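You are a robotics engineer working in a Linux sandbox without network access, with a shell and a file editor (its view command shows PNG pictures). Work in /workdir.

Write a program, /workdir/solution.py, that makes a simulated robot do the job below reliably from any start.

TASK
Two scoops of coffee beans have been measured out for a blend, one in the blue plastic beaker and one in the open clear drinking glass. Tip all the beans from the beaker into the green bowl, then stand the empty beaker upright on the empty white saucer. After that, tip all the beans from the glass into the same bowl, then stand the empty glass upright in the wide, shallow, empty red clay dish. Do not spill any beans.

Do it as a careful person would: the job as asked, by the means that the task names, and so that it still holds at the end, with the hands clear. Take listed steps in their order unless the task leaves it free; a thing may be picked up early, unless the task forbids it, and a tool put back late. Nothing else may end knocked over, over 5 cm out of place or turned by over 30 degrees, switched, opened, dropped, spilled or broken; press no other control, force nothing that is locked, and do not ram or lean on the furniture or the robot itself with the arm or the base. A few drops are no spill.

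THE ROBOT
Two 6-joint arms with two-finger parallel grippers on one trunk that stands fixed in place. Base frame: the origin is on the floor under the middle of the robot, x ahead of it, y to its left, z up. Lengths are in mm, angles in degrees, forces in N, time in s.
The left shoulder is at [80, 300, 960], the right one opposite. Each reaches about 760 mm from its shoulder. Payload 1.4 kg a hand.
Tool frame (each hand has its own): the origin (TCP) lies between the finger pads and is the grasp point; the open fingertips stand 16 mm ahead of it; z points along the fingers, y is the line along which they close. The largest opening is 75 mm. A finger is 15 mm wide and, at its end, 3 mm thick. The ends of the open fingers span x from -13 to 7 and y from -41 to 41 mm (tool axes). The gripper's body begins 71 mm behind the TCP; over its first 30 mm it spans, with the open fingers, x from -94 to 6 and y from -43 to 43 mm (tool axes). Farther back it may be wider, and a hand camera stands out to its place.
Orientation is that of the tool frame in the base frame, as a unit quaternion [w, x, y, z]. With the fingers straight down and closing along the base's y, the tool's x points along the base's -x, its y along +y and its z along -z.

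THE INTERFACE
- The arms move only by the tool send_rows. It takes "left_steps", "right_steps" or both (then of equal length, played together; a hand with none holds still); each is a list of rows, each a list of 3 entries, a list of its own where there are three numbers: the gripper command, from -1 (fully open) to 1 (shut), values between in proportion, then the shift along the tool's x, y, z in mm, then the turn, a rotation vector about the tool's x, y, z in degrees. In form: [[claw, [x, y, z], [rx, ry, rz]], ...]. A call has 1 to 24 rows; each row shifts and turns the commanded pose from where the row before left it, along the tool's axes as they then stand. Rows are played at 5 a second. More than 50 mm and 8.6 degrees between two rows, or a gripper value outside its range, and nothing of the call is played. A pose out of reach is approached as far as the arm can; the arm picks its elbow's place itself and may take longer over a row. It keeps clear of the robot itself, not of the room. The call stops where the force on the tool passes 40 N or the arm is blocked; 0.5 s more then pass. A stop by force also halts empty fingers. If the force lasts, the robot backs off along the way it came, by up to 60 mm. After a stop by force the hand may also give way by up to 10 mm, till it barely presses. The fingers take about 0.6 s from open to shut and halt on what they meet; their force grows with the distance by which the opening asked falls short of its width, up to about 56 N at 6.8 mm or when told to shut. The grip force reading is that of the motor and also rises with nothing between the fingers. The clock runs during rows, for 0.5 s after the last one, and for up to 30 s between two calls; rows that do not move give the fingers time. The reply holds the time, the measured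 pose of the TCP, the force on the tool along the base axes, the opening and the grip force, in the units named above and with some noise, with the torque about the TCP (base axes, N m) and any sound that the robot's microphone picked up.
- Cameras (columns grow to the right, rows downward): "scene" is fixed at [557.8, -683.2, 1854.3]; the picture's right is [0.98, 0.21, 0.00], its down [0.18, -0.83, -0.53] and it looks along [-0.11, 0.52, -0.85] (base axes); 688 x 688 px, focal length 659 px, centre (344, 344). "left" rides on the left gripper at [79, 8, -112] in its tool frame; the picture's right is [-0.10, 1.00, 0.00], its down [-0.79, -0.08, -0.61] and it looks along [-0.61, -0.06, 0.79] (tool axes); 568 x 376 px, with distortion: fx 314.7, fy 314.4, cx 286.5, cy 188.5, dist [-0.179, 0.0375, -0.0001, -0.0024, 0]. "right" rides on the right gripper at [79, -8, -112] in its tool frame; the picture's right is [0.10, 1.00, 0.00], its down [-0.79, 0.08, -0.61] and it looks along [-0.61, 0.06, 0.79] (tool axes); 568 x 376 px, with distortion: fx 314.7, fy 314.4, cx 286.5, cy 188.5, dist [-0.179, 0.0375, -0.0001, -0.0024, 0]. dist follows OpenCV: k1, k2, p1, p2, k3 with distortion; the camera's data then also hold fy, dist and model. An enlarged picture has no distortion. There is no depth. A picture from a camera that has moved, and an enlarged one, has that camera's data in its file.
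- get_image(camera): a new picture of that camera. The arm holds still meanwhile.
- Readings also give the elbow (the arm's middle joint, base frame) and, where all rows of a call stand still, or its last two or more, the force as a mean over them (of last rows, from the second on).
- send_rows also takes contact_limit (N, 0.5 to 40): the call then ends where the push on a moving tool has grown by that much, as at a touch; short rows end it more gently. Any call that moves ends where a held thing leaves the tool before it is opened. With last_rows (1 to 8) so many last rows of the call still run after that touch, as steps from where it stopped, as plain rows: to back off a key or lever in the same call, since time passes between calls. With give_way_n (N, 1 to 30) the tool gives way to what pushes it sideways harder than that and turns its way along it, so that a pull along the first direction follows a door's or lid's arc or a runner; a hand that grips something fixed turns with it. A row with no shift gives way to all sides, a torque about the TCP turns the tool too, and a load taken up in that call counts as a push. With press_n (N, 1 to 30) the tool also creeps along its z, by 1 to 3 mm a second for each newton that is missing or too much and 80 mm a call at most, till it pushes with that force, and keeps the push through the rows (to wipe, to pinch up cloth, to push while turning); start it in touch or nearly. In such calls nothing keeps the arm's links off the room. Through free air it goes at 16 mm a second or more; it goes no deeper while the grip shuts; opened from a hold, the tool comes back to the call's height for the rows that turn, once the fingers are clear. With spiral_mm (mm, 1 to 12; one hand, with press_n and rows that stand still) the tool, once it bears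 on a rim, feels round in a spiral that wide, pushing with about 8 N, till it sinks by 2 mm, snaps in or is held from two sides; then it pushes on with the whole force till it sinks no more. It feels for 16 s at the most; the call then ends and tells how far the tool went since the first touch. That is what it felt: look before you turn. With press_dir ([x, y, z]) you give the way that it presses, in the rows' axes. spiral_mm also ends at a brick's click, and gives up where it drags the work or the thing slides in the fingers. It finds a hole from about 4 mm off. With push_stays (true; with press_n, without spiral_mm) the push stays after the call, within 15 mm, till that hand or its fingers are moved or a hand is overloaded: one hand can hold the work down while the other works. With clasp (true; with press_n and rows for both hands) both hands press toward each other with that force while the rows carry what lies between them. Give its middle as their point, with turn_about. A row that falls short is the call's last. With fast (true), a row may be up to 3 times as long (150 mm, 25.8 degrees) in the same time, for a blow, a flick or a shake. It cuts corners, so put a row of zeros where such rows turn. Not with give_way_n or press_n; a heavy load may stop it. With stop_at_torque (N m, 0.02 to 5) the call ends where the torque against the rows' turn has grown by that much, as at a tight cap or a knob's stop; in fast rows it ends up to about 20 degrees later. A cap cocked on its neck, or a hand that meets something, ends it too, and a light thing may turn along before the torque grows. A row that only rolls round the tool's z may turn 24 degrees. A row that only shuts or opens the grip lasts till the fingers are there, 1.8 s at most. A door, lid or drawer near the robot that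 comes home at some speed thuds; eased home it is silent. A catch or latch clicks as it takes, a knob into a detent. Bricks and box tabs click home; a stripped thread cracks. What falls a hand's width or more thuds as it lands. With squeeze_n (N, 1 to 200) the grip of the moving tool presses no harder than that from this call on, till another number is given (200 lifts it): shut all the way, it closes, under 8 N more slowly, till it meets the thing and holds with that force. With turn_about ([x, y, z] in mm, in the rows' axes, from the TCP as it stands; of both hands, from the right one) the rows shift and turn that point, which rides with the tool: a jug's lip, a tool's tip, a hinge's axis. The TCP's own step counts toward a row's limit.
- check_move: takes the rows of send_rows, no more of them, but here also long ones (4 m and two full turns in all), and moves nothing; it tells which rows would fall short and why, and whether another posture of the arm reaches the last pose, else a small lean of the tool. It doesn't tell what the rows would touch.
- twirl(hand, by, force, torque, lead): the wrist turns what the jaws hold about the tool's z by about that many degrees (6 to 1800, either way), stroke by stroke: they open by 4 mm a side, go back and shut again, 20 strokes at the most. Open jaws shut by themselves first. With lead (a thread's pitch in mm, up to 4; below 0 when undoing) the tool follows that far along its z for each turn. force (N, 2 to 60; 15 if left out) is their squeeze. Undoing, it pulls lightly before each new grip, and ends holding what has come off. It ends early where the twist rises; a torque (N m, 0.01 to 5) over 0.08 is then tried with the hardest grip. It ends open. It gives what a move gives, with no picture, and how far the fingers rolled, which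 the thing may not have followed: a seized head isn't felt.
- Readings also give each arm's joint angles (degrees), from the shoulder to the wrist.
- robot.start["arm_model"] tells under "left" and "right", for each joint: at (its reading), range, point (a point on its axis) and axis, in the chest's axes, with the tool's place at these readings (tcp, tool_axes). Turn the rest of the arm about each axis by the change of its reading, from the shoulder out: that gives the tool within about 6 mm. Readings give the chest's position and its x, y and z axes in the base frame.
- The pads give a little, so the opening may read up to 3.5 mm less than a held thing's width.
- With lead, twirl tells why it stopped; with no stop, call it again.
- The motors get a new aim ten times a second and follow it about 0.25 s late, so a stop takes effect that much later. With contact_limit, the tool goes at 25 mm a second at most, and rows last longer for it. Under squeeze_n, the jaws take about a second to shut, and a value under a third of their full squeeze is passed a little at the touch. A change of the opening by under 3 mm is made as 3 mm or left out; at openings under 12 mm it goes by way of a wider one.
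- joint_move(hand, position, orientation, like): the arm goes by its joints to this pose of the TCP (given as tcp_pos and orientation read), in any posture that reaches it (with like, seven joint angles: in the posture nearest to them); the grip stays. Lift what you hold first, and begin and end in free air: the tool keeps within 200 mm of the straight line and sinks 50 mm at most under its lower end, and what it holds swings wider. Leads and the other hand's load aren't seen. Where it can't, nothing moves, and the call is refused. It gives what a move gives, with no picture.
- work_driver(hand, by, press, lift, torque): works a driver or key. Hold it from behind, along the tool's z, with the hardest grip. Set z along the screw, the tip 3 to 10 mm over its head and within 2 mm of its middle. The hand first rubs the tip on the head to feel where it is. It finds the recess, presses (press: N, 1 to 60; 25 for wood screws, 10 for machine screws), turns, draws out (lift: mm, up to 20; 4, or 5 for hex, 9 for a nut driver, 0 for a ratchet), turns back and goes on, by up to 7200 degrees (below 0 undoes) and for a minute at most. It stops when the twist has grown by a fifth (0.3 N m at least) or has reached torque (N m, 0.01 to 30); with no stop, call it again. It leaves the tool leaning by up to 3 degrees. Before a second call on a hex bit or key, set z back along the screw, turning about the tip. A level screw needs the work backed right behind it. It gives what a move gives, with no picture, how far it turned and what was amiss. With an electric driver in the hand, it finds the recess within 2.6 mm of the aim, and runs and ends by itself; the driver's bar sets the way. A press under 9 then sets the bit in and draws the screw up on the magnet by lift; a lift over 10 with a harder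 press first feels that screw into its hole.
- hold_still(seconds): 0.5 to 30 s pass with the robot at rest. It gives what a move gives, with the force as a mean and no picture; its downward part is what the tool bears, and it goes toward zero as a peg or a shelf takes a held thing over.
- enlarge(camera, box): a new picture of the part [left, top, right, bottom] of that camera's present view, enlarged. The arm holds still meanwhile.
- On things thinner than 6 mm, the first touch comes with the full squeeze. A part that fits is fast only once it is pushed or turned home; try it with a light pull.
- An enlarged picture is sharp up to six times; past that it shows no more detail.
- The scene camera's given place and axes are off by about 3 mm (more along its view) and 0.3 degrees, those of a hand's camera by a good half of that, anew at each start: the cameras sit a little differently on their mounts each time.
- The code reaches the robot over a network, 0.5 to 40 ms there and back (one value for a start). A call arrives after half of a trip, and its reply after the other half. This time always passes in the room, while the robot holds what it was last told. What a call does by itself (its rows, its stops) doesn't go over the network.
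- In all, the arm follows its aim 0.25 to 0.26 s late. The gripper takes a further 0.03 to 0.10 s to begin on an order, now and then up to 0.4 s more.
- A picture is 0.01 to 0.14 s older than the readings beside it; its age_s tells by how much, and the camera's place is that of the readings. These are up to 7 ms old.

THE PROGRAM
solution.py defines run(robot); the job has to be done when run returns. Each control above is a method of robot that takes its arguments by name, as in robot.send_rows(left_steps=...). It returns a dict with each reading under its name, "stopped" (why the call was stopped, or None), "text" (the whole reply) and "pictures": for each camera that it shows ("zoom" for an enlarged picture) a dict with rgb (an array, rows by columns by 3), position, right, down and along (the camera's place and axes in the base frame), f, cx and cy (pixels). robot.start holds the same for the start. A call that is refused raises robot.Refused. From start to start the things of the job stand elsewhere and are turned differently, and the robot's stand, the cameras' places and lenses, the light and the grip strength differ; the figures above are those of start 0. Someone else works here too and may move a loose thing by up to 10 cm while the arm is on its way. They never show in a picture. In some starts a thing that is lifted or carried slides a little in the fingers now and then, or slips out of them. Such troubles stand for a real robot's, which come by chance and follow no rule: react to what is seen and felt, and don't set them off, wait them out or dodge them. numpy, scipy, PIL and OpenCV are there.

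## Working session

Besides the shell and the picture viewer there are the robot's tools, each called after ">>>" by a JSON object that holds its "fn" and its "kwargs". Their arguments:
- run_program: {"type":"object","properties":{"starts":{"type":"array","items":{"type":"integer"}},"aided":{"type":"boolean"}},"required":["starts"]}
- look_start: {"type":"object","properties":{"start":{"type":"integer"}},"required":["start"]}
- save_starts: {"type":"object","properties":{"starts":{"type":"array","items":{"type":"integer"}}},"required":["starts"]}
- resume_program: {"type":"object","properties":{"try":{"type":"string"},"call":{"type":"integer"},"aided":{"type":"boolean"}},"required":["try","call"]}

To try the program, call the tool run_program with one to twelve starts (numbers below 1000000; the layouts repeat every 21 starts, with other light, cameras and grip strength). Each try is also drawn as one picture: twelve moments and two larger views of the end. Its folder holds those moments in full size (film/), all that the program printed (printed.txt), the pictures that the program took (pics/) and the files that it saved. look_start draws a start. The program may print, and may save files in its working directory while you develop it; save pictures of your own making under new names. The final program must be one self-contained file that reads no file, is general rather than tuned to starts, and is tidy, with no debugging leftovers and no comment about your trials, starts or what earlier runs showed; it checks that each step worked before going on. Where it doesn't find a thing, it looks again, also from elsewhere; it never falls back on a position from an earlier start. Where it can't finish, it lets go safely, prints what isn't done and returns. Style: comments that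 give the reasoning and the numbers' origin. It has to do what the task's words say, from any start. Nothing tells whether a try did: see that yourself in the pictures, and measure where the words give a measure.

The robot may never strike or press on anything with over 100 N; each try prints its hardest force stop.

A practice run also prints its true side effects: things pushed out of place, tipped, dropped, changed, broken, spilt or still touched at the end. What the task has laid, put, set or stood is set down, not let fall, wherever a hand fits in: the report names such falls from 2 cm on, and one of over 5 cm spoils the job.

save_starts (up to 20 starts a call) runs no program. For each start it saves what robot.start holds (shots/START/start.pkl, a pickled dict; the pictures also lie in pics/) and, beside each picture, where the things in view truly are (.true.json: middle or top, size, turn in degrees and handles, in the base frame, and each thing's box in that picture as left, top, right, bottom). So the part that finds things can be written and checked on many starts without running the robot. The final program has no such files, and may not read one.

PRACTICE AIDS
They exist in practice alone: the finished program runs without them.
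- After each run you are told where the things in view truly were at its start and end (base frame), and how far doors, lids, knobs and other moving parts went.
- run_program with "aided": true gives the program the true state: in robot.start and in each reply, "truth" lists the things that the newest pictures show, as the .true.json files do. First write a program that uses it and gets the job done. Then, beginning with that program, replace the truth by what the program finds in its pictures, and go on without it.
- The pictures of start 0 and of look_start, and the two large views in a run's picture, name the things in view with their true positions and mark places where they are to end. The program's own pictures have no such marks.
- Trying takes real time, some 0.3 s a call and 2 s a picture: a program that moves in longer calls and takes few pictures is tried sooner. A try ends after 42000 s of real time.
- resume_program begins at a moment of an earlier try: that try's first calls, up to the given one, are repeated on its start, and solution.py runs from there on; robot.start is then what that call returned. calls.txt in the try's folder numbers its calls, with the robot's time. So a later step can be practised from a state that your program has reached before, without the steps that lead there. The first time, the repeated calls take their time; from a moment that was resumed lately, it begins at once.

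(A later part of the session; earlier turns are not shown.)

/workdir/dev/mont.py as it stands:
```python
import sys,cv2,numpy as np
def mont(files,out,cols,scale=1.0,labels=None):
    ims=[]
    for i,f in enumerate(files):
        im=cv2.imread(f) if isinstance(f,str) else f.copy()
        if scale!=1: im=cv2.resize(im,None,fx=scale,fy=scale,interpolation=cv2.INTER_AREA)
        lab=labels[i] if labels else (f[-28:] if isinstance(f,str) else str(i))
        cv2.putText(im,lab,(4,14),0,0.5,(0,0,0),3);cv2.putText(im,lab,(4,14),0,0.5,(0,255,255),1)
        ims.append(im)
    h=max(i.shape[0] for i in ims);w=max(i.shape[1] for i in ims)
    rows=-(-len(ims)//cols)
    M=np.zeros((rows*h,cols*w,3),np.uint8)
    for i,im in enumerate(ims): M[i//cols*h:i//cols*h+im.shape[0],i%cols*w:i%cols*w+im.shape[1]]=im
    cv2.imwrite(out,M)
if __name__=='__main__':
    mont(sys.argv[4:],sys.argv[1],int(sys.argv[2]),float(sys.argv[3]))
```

View /workdir/dev/m1.png

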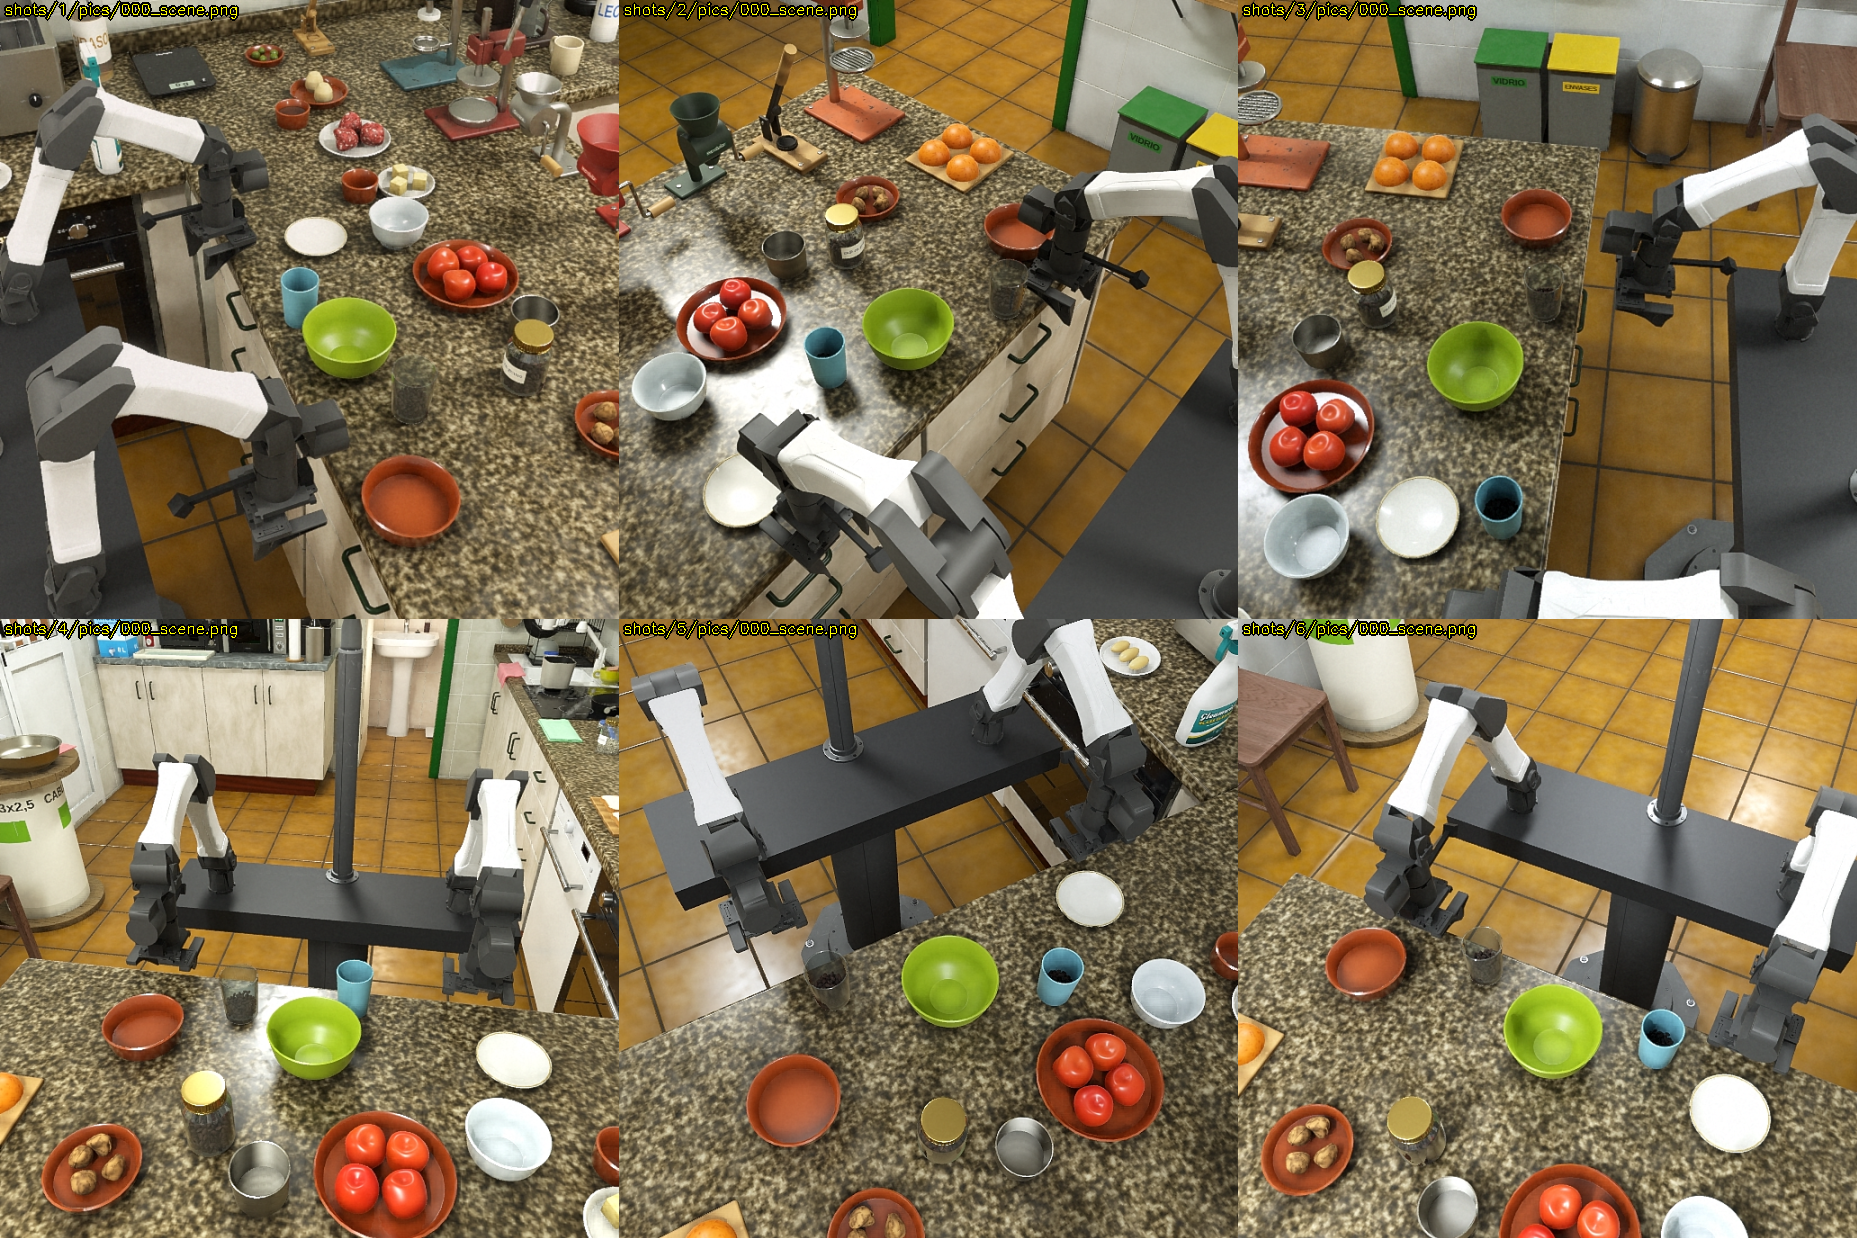

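View /workdir/dev/m2.png

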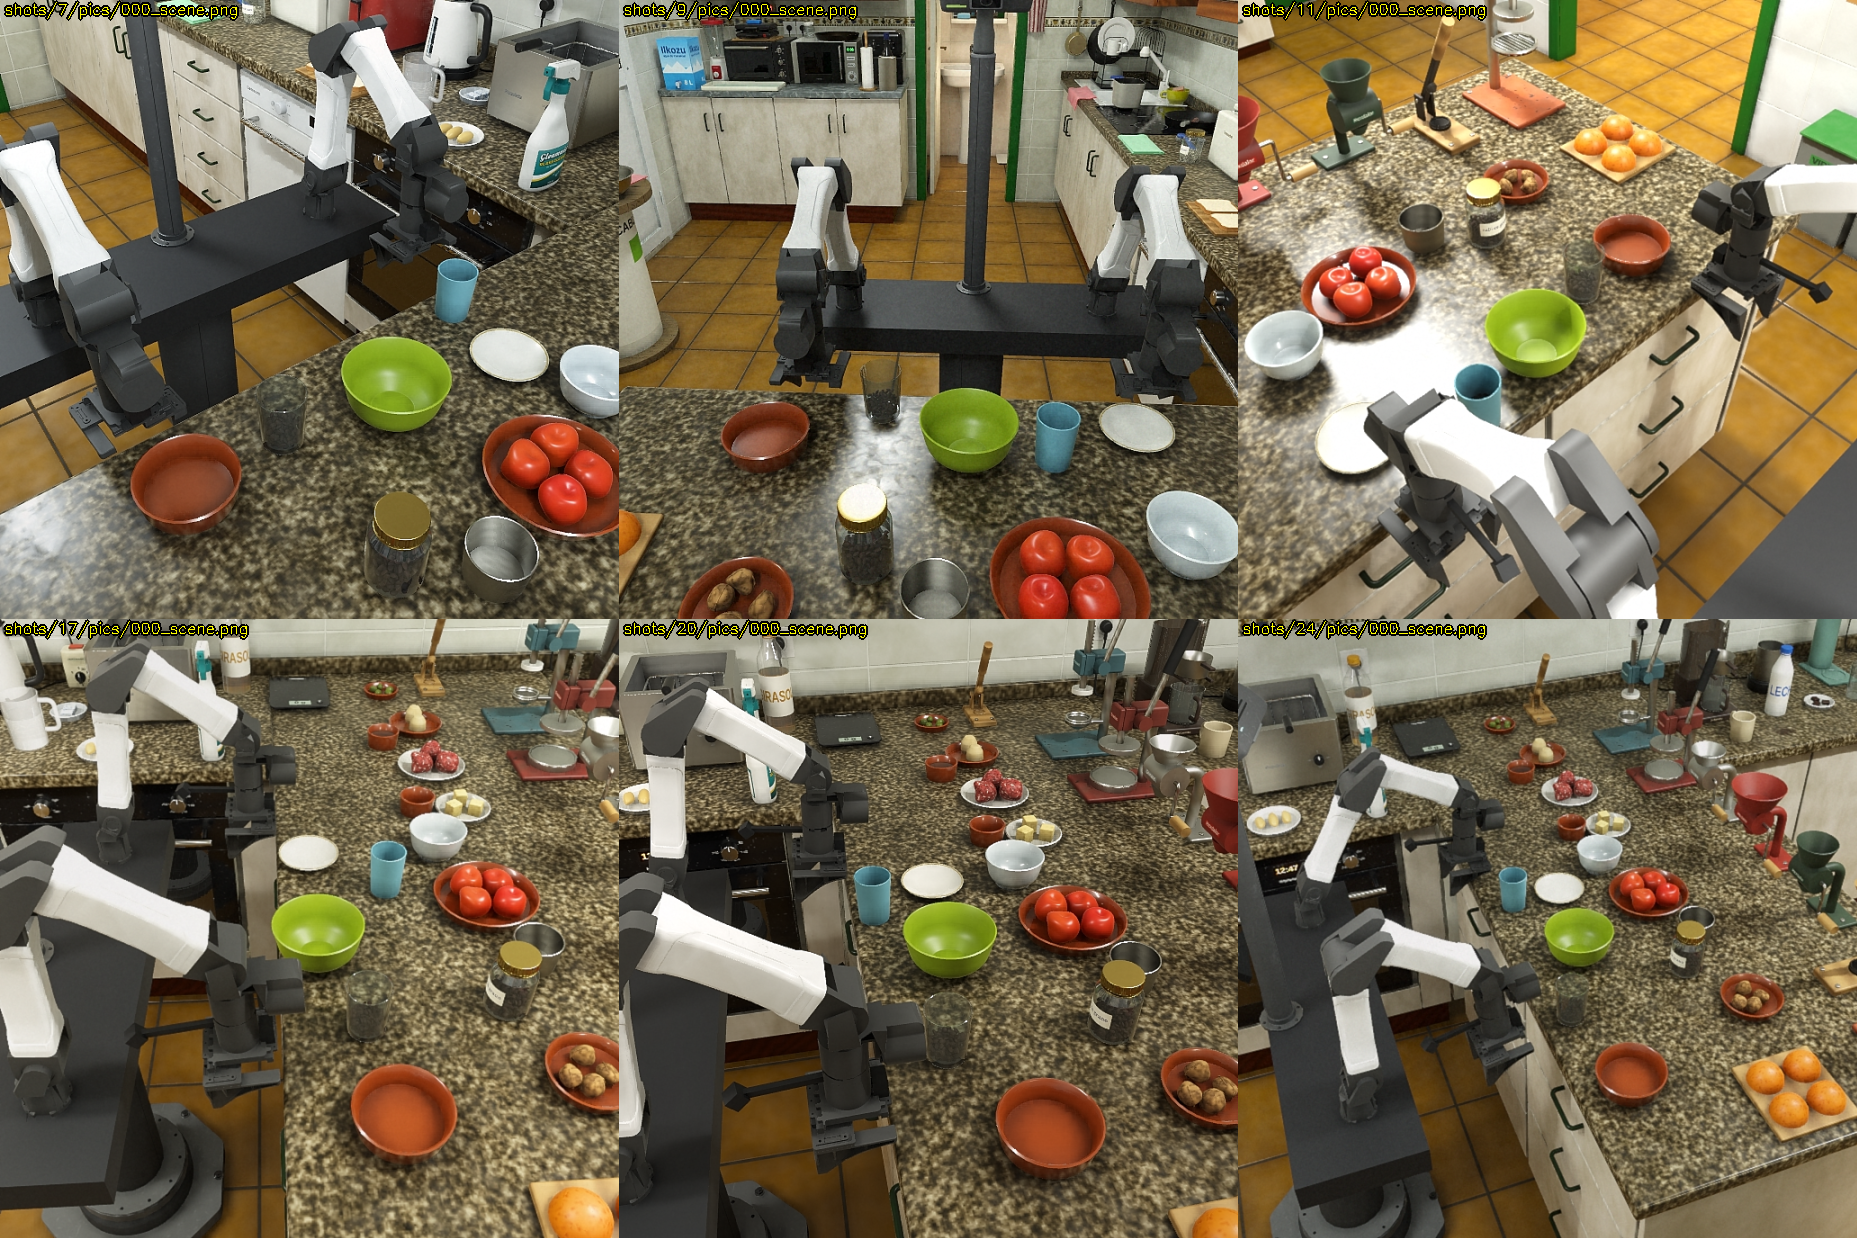

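```bash
cd /workdir; cat > dev/kin.py <<'E'
import numpy as np, cv2, pickle, time
from scipy.spatial.transform import Rotation as Rot
UP=np.array([0,0,1.])
def unit(v):
    v=np.asarray(v,float); return v/np.linalg.norm(v)
def rot(v):
    return cv2.Rodrigues(np.radians(np.asarray(v,float)))[0]
def rotvec(R):
    return np.degrees(Rot.from_matrix(R).as_rotvec())
def quat_R(q):
    return Rot.from_quat([q[1],q[2],q[3],q[0]]).as_matrix()
def tool_R(az,pitch,roll=0):
    a,p=np.radians([az,pitch])
    z=np.array([np.cos(a)*np.cos(p),np.sin(a)*np.cos(p),-np.sin(p)])
    x=np.array([np.cos(a)*np.sin(p),np.sin(a)*np.sin(p),np.cos(p)])
    return np.column_stack([x,np.cross(z,x),z])@rot([0,0,roll])
J=[0,1,3,4,5,6]
class Kin:
    def __init__(s,start,side):
        m=start['arm_model'][side]; C=np.array(start['chest axes']).T; c=np.array(start['chest position'])
        s.at=np.array(m['at'])[J]; s.rng=np.array(m['range'])[J]
        s.pt=np.array(m['point'])[J]@C.T+c; s.ax=np.array([unit(C@a) for a in np.array(m['axis'])[J]])
        s.tcp=C@m['tcp']+c; s.R=Rot.from_matrix(C@np.array(m['tool_axes']).T).as_matrix()
    def fk(s,q,full=False):
        R=np.eye(3);t=np.zeros(3);P=[];A=[]
        for i in range(6):
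            P.append(R@s.pt[i]+t);A.append(R@s.ax[i])
            Ri=rot(s.ax[i]*(q[i]-s.at[i])); t=t+R@(s.pt[i]-Ri@s.pt[i]); R=R@Ri
        if full: return R@s.tcp+t,R@s.R,np.array(P),np.array(A)
        return R@s.tcp+t,R@s.R
    def ik(s,p,R,q,n=40,lim=True):
        q=np.array(q,float)
        for _ in range(n):
            pp,RR,P,A=s.fk(q,True)
            e=np.r_[p-pp,200*cv2.Rodrigues(R@RR.T)[0].ravel()]
            err=np.linalg.norm(e)
            if err<0.1: break
            Jm=np.vstack([np.cross(A,pp-P).T,200*A.T])
            d=np.degrees(np.linalg.solve(Jm.T@Jm+25*np.eye(6),Jm.T@e))
            q=q+d*min(1,20/np.abs(d).max())
            if lim: q=np.clip(q,s.rng[:,0],s.rng[:,1])
        return q,err
E
cat > dev/t1.py <<'E'
import sys; sys.path.insert(0,'dev')
from kin import *
np.set_printoptions(precision=1,suppress=True,linewidth=150)
s=pickle.load(open('shots/0/start.pkl','rb'))
for side,y in (('left',1),('right',-1)):
  k=Kin(s,side)
  print(k.fk(k.at),quat_R(s[side+'_orientation']))
  for q in ([0,30,90,0,90,0],[0,30,90,-60,90,0],[0,30,90,-30,90,0]):
    p,R=k.fk(q);print(q,p,R.T.round(2).tolist())
  for roll in (0,180):
   for pitch in (20,30,45):
    print(side,roll,pitch,k.ik(np.array([550,150*y,960]),tool_R(-17*y,pitch,roll),[0,30,90,0,90,roll*0.9],lim=False))
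E
python3 dev/t1.py
```

```text
(array([398.5, 300.9, 889.6]), array([[-1.,  0.,  0.],
       [ 0.,  1.,  0.],
       [-0.,  0., -1.]])) [[-1.  0.  0.]
 [ 0.  1.  0.]
 [-0.  0. -1.]]
[0, 30, 90, 0, 90, 0] [640.3 300.1 960. ] [[-0.5, -0.0, -0.87], [-0.0, 1.0, 0.0], [0.87, 0.0, -0.5]]
[0, 30, 90, -60, 90, 0] [ 684.3  300.1 1200.3] [[0.5, 0.0, -0.87], [-0.0, 1.0, -0.0], [0.87, 0.0, 0.5]]
[0, 30, 90, -30, 90, 0] [ 694.5  300.1 1074.3] [[0.0, 0.0, -1.0], [-0.0, 1.0, 0.0], [1.0, 0.0, 0.0]]
left 0 20 (array([ 17.1,  22.7, 134.7, -47.3,  90.1, 180. ]), np.float64(0.09882814844933505))
left 0 30 (array([ 17.1,  16.9, 129.5, -26.4,  90.1, 180. ]), np.float64(0.04279484082092886))
left 0 45 (array([ 17.1,  14.9, 116.4,   3.7,  90. , 180. ]), np.float64(0.04074106302890951))
left 180 20 (array([ 17. ,  14.7, 120.7, -25.3,  90. ,   0. ]), np.float64(9.433801442469178e-05))
left 180 30 (array([ 17.,  16., 110.,  -6.,  90.,   0.]), np.float64(9.618791333576762e-05))
left 180 45 (array([17. , 23.4, 89.8, 21.8, 90. ,  0. ]), np.float64(0.0002186178167704095))
(array([ 306.3, -300.3,  887.2]), array([[-1.,  0.,  0.],
       [ 0.,  1.,  0.],
       [-0.,  0., -1.]])) [[-1. -0.  0.]
 [ 0.  1.  0.]
 [-0.  0. -1.]]
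[0, 30, 90, 0, 90, 0] [ 640.2 -299.9  959.9] [[-0.5, -0.0, -0.87], [0.0, 1.0, -0.0], [0.87, -0.0, -0.5]]
[0, 30, 90, -60, 90, 0] [ 684.3 -299.9 1200.1] [[0.5, -0.0, -0.87], [0.0, 1.0, -0.0], [0.87, -0.0, 0.5]]
[0, 30, 90, -30, 90, 0] [ 694.5 -299.9 1074.1] [[-0.0, -0.0, -1.0], [0.0, 1.0, -0.0], [1.0, -0.0, -0.0]]
right 0 20 (array([ 17. ,  22.7, 134.7, -47.3,  90. , 180. ]), np.float64(0.09855372412795532))
right 0 30 (array([ 17. ,  16.9, 129.5, -26.4,  90. , 180. ]), np.float64(0.042428893180617905))
right 0 45 (array([ 17. ,  14.8, 116.4,   3.7,  90. , 180. ]), np.float64(0.04057788353416122))
right 180 20 (array([ 17. ,  14.6, 120.7, -25.3,  90. ,   0. ]), np.float64(9.43823099765782e-05))
right 180 30 (array([ 17.,  16., 110.,  -6.,  90.,   0.]), np.float64(9.620212389456197e-05))
right 180 45 (array([17. , 23.4, 89.8, 21.8, 90. ,  0. ]), np.float64(0.00021819169173526175))
```

```bash
cd /workdir; cat > dev/probe_lib.py <<'E'
class Arm:
    def __init__(s,robot,side):
        s.robot=robot;s.side=side;s.k=Kin(robot.start,side);s.r=robot.start;s.claw=-1
        s.p,s.R=s.read()
    def read(s): return np.array(s.r[s.side+'_tcp_pos']),quat_R(s.r[s.side+'_orientation'])
    def q(s): return np.array(s.r[s.side+'_joint angles'])[J]
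    def go(s,p,R,mm=30,deg=7,still=1,**kw):
        p=np.array(p,float);v=rotvec(s.R.T@R);n=int(max(1,np.ceil(np.linalg.norm(p-s.p)/mm),np.ceil(np.linalg.norm(v)/deg)))
        return s.path([(s.p+(p-s.p)*i/n,s.R@rot(v*i/n)) for i in range(1,n+1)]+[(p,R)]*still,**kw)
    def path(s,poses,**kw):
        for i in range(0,len(poses),24):
            rows=[]
            for p,R in poses[i:i+24]:
                rows.append([float(s.claw),(s.R.T@(p-s.p)).tolist(),rotvec(s.R.T@R).tolist()]);s.p,s.R=p,R
            s.r=s.robot.send_rows(**{s.side+'_steps':rows},**kw)
            s.log()
            if s.r['stopped']: print('STOP',s.r['text']);s.p,s.R=s.read();break
        return s.r
    def log(s):
        p,R=s.read()
        print(s.side,'t',s.r['clock'],'cmd',s.p.round(1),'err',(p-s.p).round(1),rotvec(R@s.R.T).round(1),'q',s.q(),'F',s.r[s.side+'_ft_force'],'op',s.r[s.side+'_opening'],s.r[s.side+'_grip_force'],list(s.r.get('pictures',{})))
def save(name,r):
    pickle.dump(r,open(name+'.pkl','wb'))
np.set_printoptions(precision=1,suppress=True,linewidth=200)
E
cat > dev/p1.py <<'E'
def run(robot):
    L=Arm(robot,'left');A=Arm(robot,'right')
    print(robot.start['truth'] if isinstance(robot.start['truth'],dict) else robot.start['truth'][:2])
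    T={t['name']:t for t in robot.start['truth']} if isinstance(robot.start['truth'],list) else None
    cam=robot.start['pictures']['scene']
    def zoom(P,half):
        d=np.array(P)-cam['position'];u=cam['cx']+cam['f']*(d@cam['right'])/(d@cam['along']);v=cam['cy']+cam['f']*(d@cam['down'])/(d@cam['along'])
        return robot.enlarge(camera='scene',box=[max(0,int(u-half)),max(0,int(v-half)),min(688,int(u+half)),min(688,int(v+half))])
    for i,P in enumerate([(527,89,945),(509,-60,938),(641,102,908),(491,-270,945),(577,-435,918)]):
        t=time.time();r=zoom(P,58);save(f'z{i}',r);print(time.time()-t)
    print(r['text']);print(r.keys(),{k:(v if k!='rgb' else v.shape) for k,v in r['pictures']['zoom'].items()})
    r=L.go(L.p,L.R);print(r['text'])
    r=L.go(L.p,L.R)
    L.go(L.p+[0,0,170],L.R);L.go(L.p,L.R);L.go(L.p,L.R)
    save('l0',robot.get_image(camera='left'))
    A.go(A.p+[0,0,170],A.R)
    save('r0',robot.get_image(camera='right'))
    print(robot.check_move(right_steps=[[-1,[0,0,-400],[0,0,0]]]))
    P=np.array([420,-330,1180.]);v=unit(P-cam['position'])
    z=unit(np.array([1,0,0])-v*v[0])
    for i,(R) in enumerate([np.column_stack([v,np.cross(z,v),z])@rot([0,0,a]) for a in (0,-90,90)]):
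        q,e=A.k.ik(P,R,A.q());print(q,e)
        if e<1:
            if i==2: A.go(P,R@rot([0,0,-90]))
            A.go(P,R);save(f'g{i}',zoom(P+R@[-10,0,-90],135))
    print(A.r['text'])
    A.go([370,-280,1050],tool_R(4,30,180))
    A.go([370,-280,965],tool_R(4,30,180))
    save('r1',robot.get_image(camera='right'))
    L.go([420,137,1060],tool_R(-24,30,180))
    L.go([420,137,975],tool_R(-24,30,180))
    save('l1',robot.get_image(camera='left'))
    save('s1',robot.get_image(camera='scene'))
E
cat dev/kin.py dev/probe_lib.py dev/p1.py > solution.py
```

```text
(no output)
```

>>> {"fn": "run_program", "kwargs": {"starts": [0], "aided": true}}

```text
start 0: the program ran to its end; ended at 30 s after 28 calls; force stops 0; side effects: none; picture: runs/003_start0/film.png
truly, at the start (base frame, mm): tooth mug middle [527.0, 89.0, 945.0], turned -78.0 degrees; green bowl middle [509.0, -60.0, 938.0], turned -175.0 degrees; saucer middle [641.0, 102.0, 908.0], turned -88.0 degrees; juice glass middle [491.0, -270.0, 945.0], turned 63.0 degrees; clay dish middle [577.0, -435.0, 918.0], turned -98.0 degrees; cutlery top drawer middle [602.0, 250.0, 760.0], slid to 0.0 (shut 0.0, open 270.0); linen top drawer middle [601.0, -360.0, 738.0], slid to 0.0 (shut 0.0, open 270.0); cutlery second drawer middle [602.0, 250.0, 597.0], slid to 0.0 (shut 0.0, open 270.0); small clay dish middle [760.0, 370.0, 920.0], turned 90.0 degrees; oven temperature dial middle [203.0, 607.0, 795.0], turned to 0.0 degrees (shut 0.0, open 260.0); sauce bowl middle [770.0, 210.0, 930.0], turned 90.0 degrees; spray bottle middle [300.0, 670.0, 1035.0], turned 90.0 degrees; piece of cured cheese middle [836.0, 346.0, 919.0], turned -150.0 degrees
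truly, at the end (base frame, mm): tooth mug middle [527.0, 89.0, 945.0], turned -78.0 degrees; green bowl middle [509.0, -60.0, 938.0], turned -175.0 degrees; saucer middle [641.0, 102.0, 908.0], turned -88.0 degrees; juice glass middle [491.0, -270.0, 945.0], turned 63.0 degrees; clay dish middle [577.0, -435.0, 918.0], turned -98.0 degrees; cutlery top drawer middle [602.0, 250.0, 760.0], slid to 0.0 (shut 0.0, open 270.0); linen top drawer middle [601.0, -360.0, 738.0], slid to 0.0 (shut 0.0, open 270.0); sauce bowl middle [770.0, 210.0, 930.0], turned 90.0 degrees; tomato middle [800.0, 80.0, 928.0], turned 88.0 degrees; tomato middle [802.0, 21.0, 926.0], turned 93.0 degrees; small clay dish middle [760.0, 370.0, 920.0], turned 90.0 degrees; tomato dish middle [830.0, 50.0, 913.0], turned 90.0 degrees; tomato middle [856.0, 77.0, 924.0], turned 90.0 degrees; jar of coffee beans middle [800.0, -200.0, 954.0], turned -90.0 degrees; lid of the coffee beans jar middle [800.0, -200.0, 1004.0], turned -90.0 degrees
truly, parts that move: cutlery top drawer slides from 0 (shut) to 270 (open) mm: 0 at the start, 0 to 0 on the way, 0 at the end; linen top drawer slides from 0 (shut) to 270 (open) mm: 0 at the start, 0 to 0 on the way, 0 at the end; cutlery second drawer slides from 0 (shut) to 270 (open) mm: 0 at the start, 0 to 0 on the way, 0 at the end; oven temperature dial turns from 0 (shut) to 260 (open) degrees: 0 at the start, 0 to 0 on the way, 0 at the end
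'handles': [[447.0, -360.0, 758.0]], 'moves': 'slides', 'axis': [-1.0, 0.0, 0.0], 'now': 0.0, 'shut_open': [0.0, 270.0]}, {'name': 'oven temperature dial', 'centre': [203.0, 607.0, 795.0], 'handles': [[203.0, 604.0, 795.0]], 'moves': 'turns', 'axis': [0.0, 1.0, 0.0], 'pivot': [203.0, 618.0, 795.0], 'now': 0.0, 'shut_open': [0.0, 260.0]}], 'pictures': {}}
[-17.4 -27.8 117.   10.6  68.1  24.3] 0.05817878571033814
right t 10.2 cmd [ 420. -330. 1180.] err [  0.9   0.4 -23.6] [-0.5  0.3  0.2] q [-17.1 -28.5 122.4   6.3  68.3  23.8] F [3.2, 0.9, 1.7] op 75.0 0.0 []
[ -1.4 -32.7 123.6   8.2  83.9 -63. ] 0.00038071483615636457
right t 13.6 cmd [ 420. -330. 1180.] err [  0.   -0.8 -24. ] [ 0.2  0.2 -0.1] q [ -1.6 -33.6 129.3   3.6  83.8 -62.7] F [1.5, -1.5, 2.3] op 75.0 0.0 []
[-22.9 -29.9 131.4  -1.3  62.7 113.3] 0.008409252386988208
right t 16.9 cmd [ 420. -330. 1180.] err [ -1.1  -0.3 -22. ] [-0.5 -0.1 -0.2] q [-17.2 -29.2 122.8   6.1  68.6  23.9] F [0.0, 0.9, 1.9] op 75.0 0.1 []
right t 20.2 cmd [ 420. -330. 1180.] err [  0.5  -1.6 -22.8] [-0.4  0.2 -0. ] q [-23.2 -29.6 136.2  -6.1  62.5 112.8] F [0.7, -2.0, 0.8] op 75.0 0.1 []
clock: 20.2
left_tcp_pos: [398.0, 300.2, 1011.8]
left_orientation: [0.009, 0.003, 1.0, 0.004]
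left_ft_force: [-1.9, -0.2, -0.2]
left_torque: [0.04, -0.03, -0.03]
left_opening: 75.0
left_grip_force: 0.0
left_joint angles: [0.2, 24.9, 0.0, 66.6, 87.5, 90.4, -0.2]
left_elbow: [191.1, 300.1, 1199.0]
right_tcp_pos: [420.5, -331.6, 1157.2]
right_orientation: [0.312, 0.635, 0.421, 0.567]
right_ft_force: [0.7, -2.0, 0.8]
right_torque: [0.01, 0.01, 0.04]
right_opening: 75.0
right_grip_force: 0.1
right_joint angles: [-23.2, -29.6, 0.0, 136.2, -6.1, 62.5, 112.8]
right_elbow: [-41.0, -256.9, 1189.9]
right joints allow a turn about the tool's z of: [0.0, -230.0]
chest position: [0.0, 0.1, 960.2]
chest axes: [[1.0, 0.0, 0.0], [0.0, 1.0, 0.0], [0.0, 0.0, 1.0]]
right t 24.4 cmd [ 370. -280. 1050.] err [  1.7  -1.5 -21.6] [ 0.5 -0.3 -0. ] q [  2.6 -33.8 136.1  17.3  88.5  -0.3] F [2.7, 0.1, 1.8] op 75.0 0.0 []
right t 25.7 cmd [ 370. -280.  965.] err [  1.1  -1.1 -19.3] [ 0.3 -0.4  0. ] q [  2.9 -30.2 153.8  -4.   88.9  -0.3] F [-0.2, -1.2, 2.2] op 75.0 0.0 []
left t 28.4 cmd [ 420.  137. 1060.] err [  0.3   0.1 -50. ] [-0.2  0.5  0.1] q [ 24.4 -12.5 127.4   5.4  90.2   0.6] F [2.2, -0.7, 1.0] op 75.0 0.1 []
left t 29.7 cmd [420. 137. 975.] err [  1.1  -0.3 -43.4] [-0.6 -0.5  0.3] q [ 24.5  -5.3 141.5 -16.9  90.4   0.6] F [-0.1, 0.4, 2.7] op 75.0 0.0 []
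```

```bash
cd /workdir; ls runs runs/003_start0 runs/003_start0/pics; cut -c1-260 runs/003_start0/printed.txt | head -70; cat runs/003_start0/calls.txt | cut -c1-150
```

```text
runs:
003_start0

runs/003_start0:
calls.txt
film
film.png
g0.pkl
g1.pkl
g2.pkl
l0.pkl
l1.pkl
pics
printed.txt
r0.pkl
r1.pkl
s1.pkl
solution.py
z0.pkl
z1.pkl
z2.pkl
z3.pkl
z4.pkl

runs/003_start0/pics:
000_left.json
000_left.png
000_right.json
000_right.png
000_scene.json
000_scene.png
001_zoom.json
001_zoom.png
002_zoom.json
002_zoom.png
003_zoom.json
003_zoom.png
004_zoom.json
004_zoom.png
005_zoom.json
005_zoom.png
012_left.json
012_left.png
014_right.json
014_right.png
017_zoom.json
017_zoom.png
020_zoom.json
020_zoom.png
024_zoom.json
024_zoom.png
028_right.json
028_right.png
031_left.json
031_left.png
032_scene.json
032_scene.png
[{'name': 'tooth mug', 'centre': [527.0, 89.0, 945.0], 'size': [64.0, 62.0, 90.0], 'yaw': -78.0, 'tilt': 0, 'foot_top_z': [900.0, 990.0]}, {'name': 'green bowl', 'centre': [509.0, -60.0, 938.0], 'size': [150.0, 146.0, 76.0], 'yaw': -175.0, 'tilt': 0, 'foot_top
0.6286695003509521
0.47273731231689453
0.48970627784729004
0.5072319507598877
0.456193208694458
5.93 times; it has an f, cx and cy of its own
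dict_keys(['stopped', 'text', '5.93 times; it has an f, cx and cy of its own', 'truth', 'pictures']) {'position': array([ 557.8, -683.2, 1854.3]), 'right': array([1. , 0.2, 0. ]), 'down': array([ 0.2, -0.8, -0.5]), 'along': array([-0.1,  0.5, -0.8]), 'f': 3908
left t 1.1 cmd [398.6 301.  889.4] err [0.1 0.  0. ] [0. 0. 0.] q [ 0.1 26.4 92.6 60.5 90.4 -0.2] F [0.1, 0.0, -0.2] op 75.0 0.1 []
clock: 1.1
left_tcp_pos: [398.7, 301.0, 889.4]
left_orientation: [0.004, 0.003, 1.0, 0.004]
left_ft_force: [0.1, 0.0, -0.2]
left_mean force: [-0.08, -0.2, 0.46]
left_torque: [-0.01, -0.02, 0.0]
left_opening: 75.0
left_grip_force: 0.1
left_joint angles: [0.1, 26.4, 0.0, 92.6, 60.5, 90.4, -0.2]
left_elbow: [197.0, 300.2, 1196.0]
right_tcp_pos: [306.2, -300.4, 887.1]
right_orientation: [0.001, 0.001, 1.0, 0.004]
right_ft_force: [-0.3, -0.8, -0.7]
right_mean force: [0.13, 0.05, -0.06]
right_torque: [-0.01, -0.01, -0.01]
right_opening: 75.0
right_grip_force: 0.1
right_joint angles: [-0.4, 7.9, 0.0, 117.8, 54.2, 89.6, -0.3]
right_elbow: [115.9, -300.0, 1222.0]
left joints allow a turn about the tool's z of: [120.0, -120.0]
chest position: [0.0, 0.1, 960.2]
chest axes: [[1.0, 0.0, 0.0], [0.0, 1.0, 0.0], [0.0, 0.0, 1.0]]
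left t 2.0 cmd [398.6 301.  889.4] err [0.1 0.  0. ] [0. 0. 0.] q [ 0.1 26.4 92.6 60.5 90.4 -0.2] F [0.1, -0.3, -0.2] op 75.0 0.1 []
left t 3.5 cmd [ 398.6  301.  1059.4] err [ -0.7  -0.8 -47.6] [-0.  -0.6 -0. ] q [ 0.2 24.9 66.7 87.4 90.4 -0.2] F [-2.6, 0.5, 0.1] op 75.0 0.0 []
left t 4.4 cmd [ 398.6  301.  1059.4] err [ -0.8  -0.8 -47.6] [-0.  -0.6 -0. ] q [ 0.2 24.9 66.7 87.4 90.4 -0.2] F [-2.5, -0.8, -1.0] op 75.0 0.0 []
left t 5.3 cmd [ 398.6  301.  1059.4] err [ -0.8  -0.8 -47.6] [-0.  -0.6 -0. ] q [ 0.2 24.9 66.7 87.4 90.4 -0.2] F [-2.5, 0.4, -1.7] op 75.0 0.1 []
right t 7.1 cmd [ 306.2 -300.3 1057.1] err [ -1.5  -0.9 -23.8] [ 0.  -0.2 -0.1] q [-0.5  4.4 87.7 87.5 89.6 -0.4] F [-3.3, -0.1, -2.7] op 75.0 0.1 []
{'stopped': None, 'text': 'right hand would fall short: row 1 (row 1: joint 4 at its end (1 is at the shoulder); short by 400.0 mm and 0.0 degrees; no clear posture reaches the last pose from here)', 'right hand would fall short': 'row 1 (row 1: joint 4 at its
[-17.4 -27.8 117.   10.6  68.1  24.3] 0.05817878571033814
right t 10.2 cmd [ 420. -330. 1180.] err [  0.9   0.4 -23.6] [-0.5  0.3  0.2] q [-17.1 -28.5 122.4   6.3  68.3  23.8] F [3.2, 0.9, 1.7] op 75.0 0.0 []
[ -1.4 -32.7 123.6   8.2  83.9 -63. ] 0.00038071483615636457
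right t 13.6 cmd [ 420. -330. 1180.] err [  0.   -0.8 -24. ] [ 0.2  0.2 -0.1] q [ -1.6 -33.6 129.3   3.6  83.8 -62.7] F [1.5, -1.5, 2.3] op 75.0 0.0 []
[-22.9 -29.9 131.4  -1.3  62.7 113.3] 0.008409252386988208
right t 16.9 cmd [ 420. -330. 1180.] err [ -1.1  -0.3 -22. ] [-0.5 -0.1 -0.2] q [-17.2 -29.2 122.8   6.1  68.6  23.9] F [0.0, 0.9, 1.9] op 75.0 0.1 []
right t 20.2 cmd [ 420. -330. 1180.] err [  0.5  -1.6 -22.8] [-0.4  0.2 -0. ] q [-23.2 -29.6 136.2  -6.1  62.5 112.8] F [0.7, -2.0, 0.8] op 75.0 0.1 []
clock: 20.2
left_tcp_pos: [398.0, 300.2, 1011.8]
left_orientation: [0.009, 0.003, 1.0, 0.004]
left_ft_force: [-1.9, -0.2, -0.2]
left_torque: [0.04, -0.03, -0.03]
left_opening: 75.0
left_grip_force: 0.0
left_joint angles: [0.2, 24.9, 0.0, 66.6, 87.5, 90.4, -0.2]
left_elbow: [191.1, 300.1, 1199.0]
right_tcp_pos: [420.5, -331.6, 1157.2]
right_orientation: [0.312, 0.635, 0.421, 0.567]
right_ft_force: [0.7, -2.0, 0.8]
right_torque: [0.01, 0.01, 0.04]
right_opening: 75.0
right_grip_force: 0.1
right_joint angles: [-23.2, -29.6, 0.0, 136.2, -6.1, 62.5, 112.8]
right_elbow: [-41.0, -256.9, 1189.9]
right joints allow a turn about the tool's z of: [0.0, -230.0]
chest position: [0.0, 0.1, 960.2]
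chest axes: [[1.0, 0.0, 0.0], [0.0, 1.0, 0.0], [0.0, 0.0, 1.0]]
right t 24.4 cmd [ 370. -280. 1050.] err [  1.7  -1.5 -21.6] [ 0.5 -0.3 -0. ] q [  2.6 -33.8 136.1  17.3  88.5  -0.3] F [2.7, 0.1, 1.8] op 75.0 0.0 []
right t 25.7 cmd [ 370. -280.  965.] err [  1.1  -1.1 -19.3] [ 0.3 -0.4  0. ] q [  2.9 -30.2 153.8  -4.   88.9  -0.3] F [-0.2, -1.2, 2.2] op 75.0 0.0 []
left t 28.4 cmd [ 420.  137. 1060.] err [  0.3   0.1 -50. ] [-0.2  0.5  0.1] q [ 24.4 -12.5 127.4   5.4  90.2   0.6] F [2.2, -0.7, 1.0] op 75.0 0.1 []
left t 29.7 cmd [420. 137. 975.] err [  1.1  -0.3 -43.4] [-0.6 -0.5  0.3] q [ 24.5  -5.3 141.5 -16.9  90.4   0.6] F [-0.1, 0.4, 2.7] op 75.0 0.0 []
1 0.1 s enlarge
2 0.1 s enlarge
3 0.1 s enlarge
4 0.1 s enlarge
5 0.1 s enlarge
6 1.1 s send_rows
7 2.0 s send_rows
8 3.5 s send_rows
9 4.4 s send_rows
10 5.3 s send_rows
11 5.3 s get_image
12 7.1 s send_rows
13 7.1 s get_image
14 7.1 s check_move
15 10.2 s send_rows
16 10.2 s enlarge
17 13.6 s send_rows
18 13.6 s enlarge
19 16.9 s send_rows
20 20.2 s send_rows
21 20.2 s enlarge
22 24.4 s send_rows
23 25.7 s send_rows
24 25.7 s get_image
25 28.4 s send_rows
26 29.7 s send_rows
27 29.7 s get_image
28 29.7 s get_image
```

View /workdir/runs/003_start0/film.png

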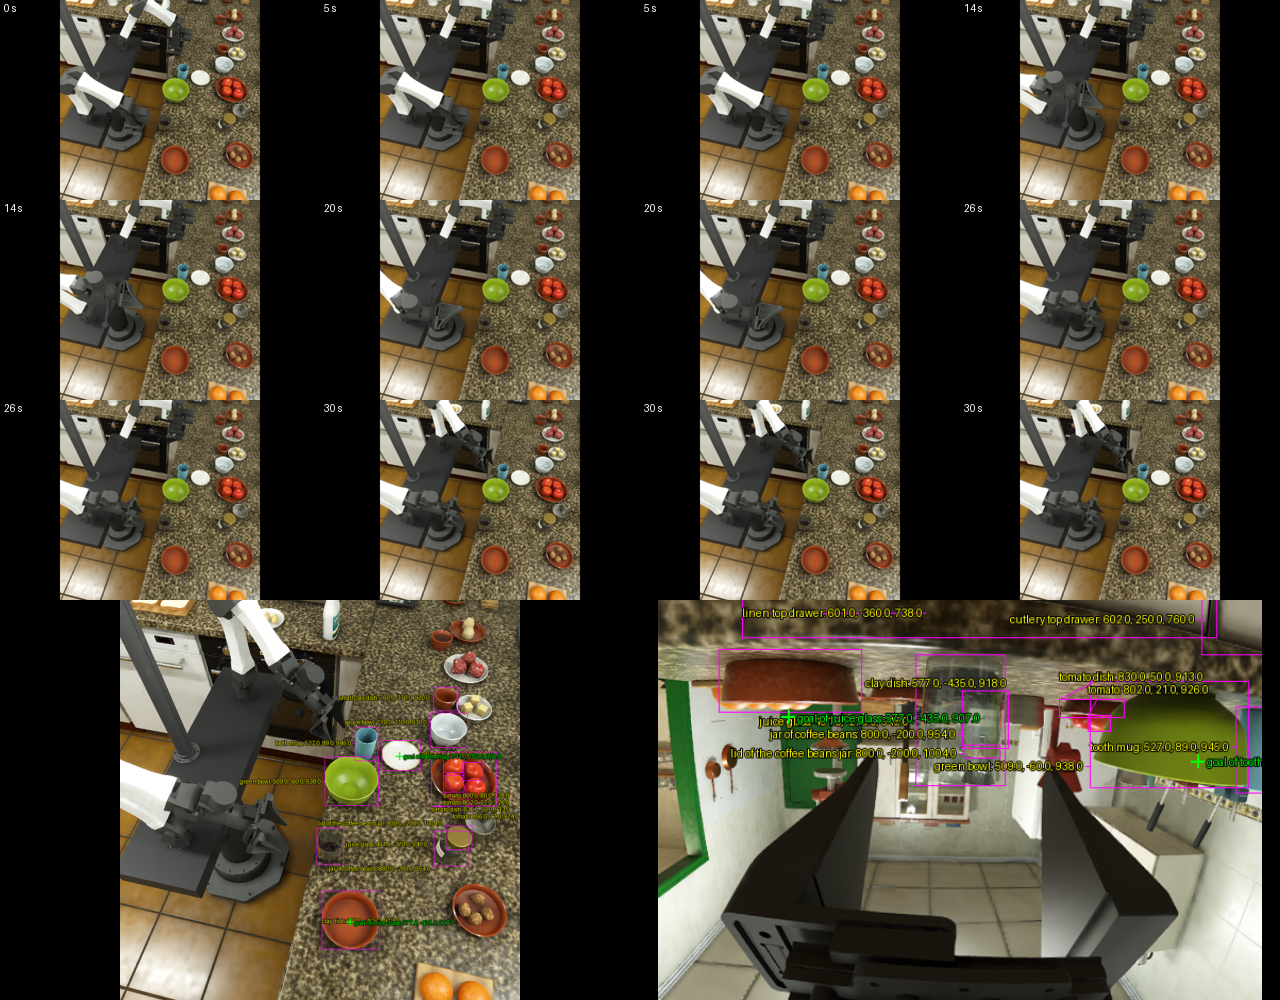

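```bash
cd /workdir; P=runs/003_start0/pics; python3 dev/mont.py dev/m1.png 3 0.8 $P/00{1,2,3,4,5}_zoom.png $P/032_scene.png; python3 - <<'E'
import cv2,numpy as np,sys
sys.path.insert(0,'dev')
from mont import mont
P='runs/003_start0/pics/'
g=lambda f:(255*(cv2.imread(P+f)/255.)**0.55).astype(np.uint8)
mont([g('017_zoom.png'),g('020_zoom.png'),g('024_zoom.png'),cv2.imread(P+'028_right.png')[::-1,::-1],cv2.imread(P+'031_left.png')[::-1,::-1],cv2.imread(P+'014_right.png')[::-1,::-1]],'dev/m2.png',3,0.9)
E
```

```text
(no output)
```

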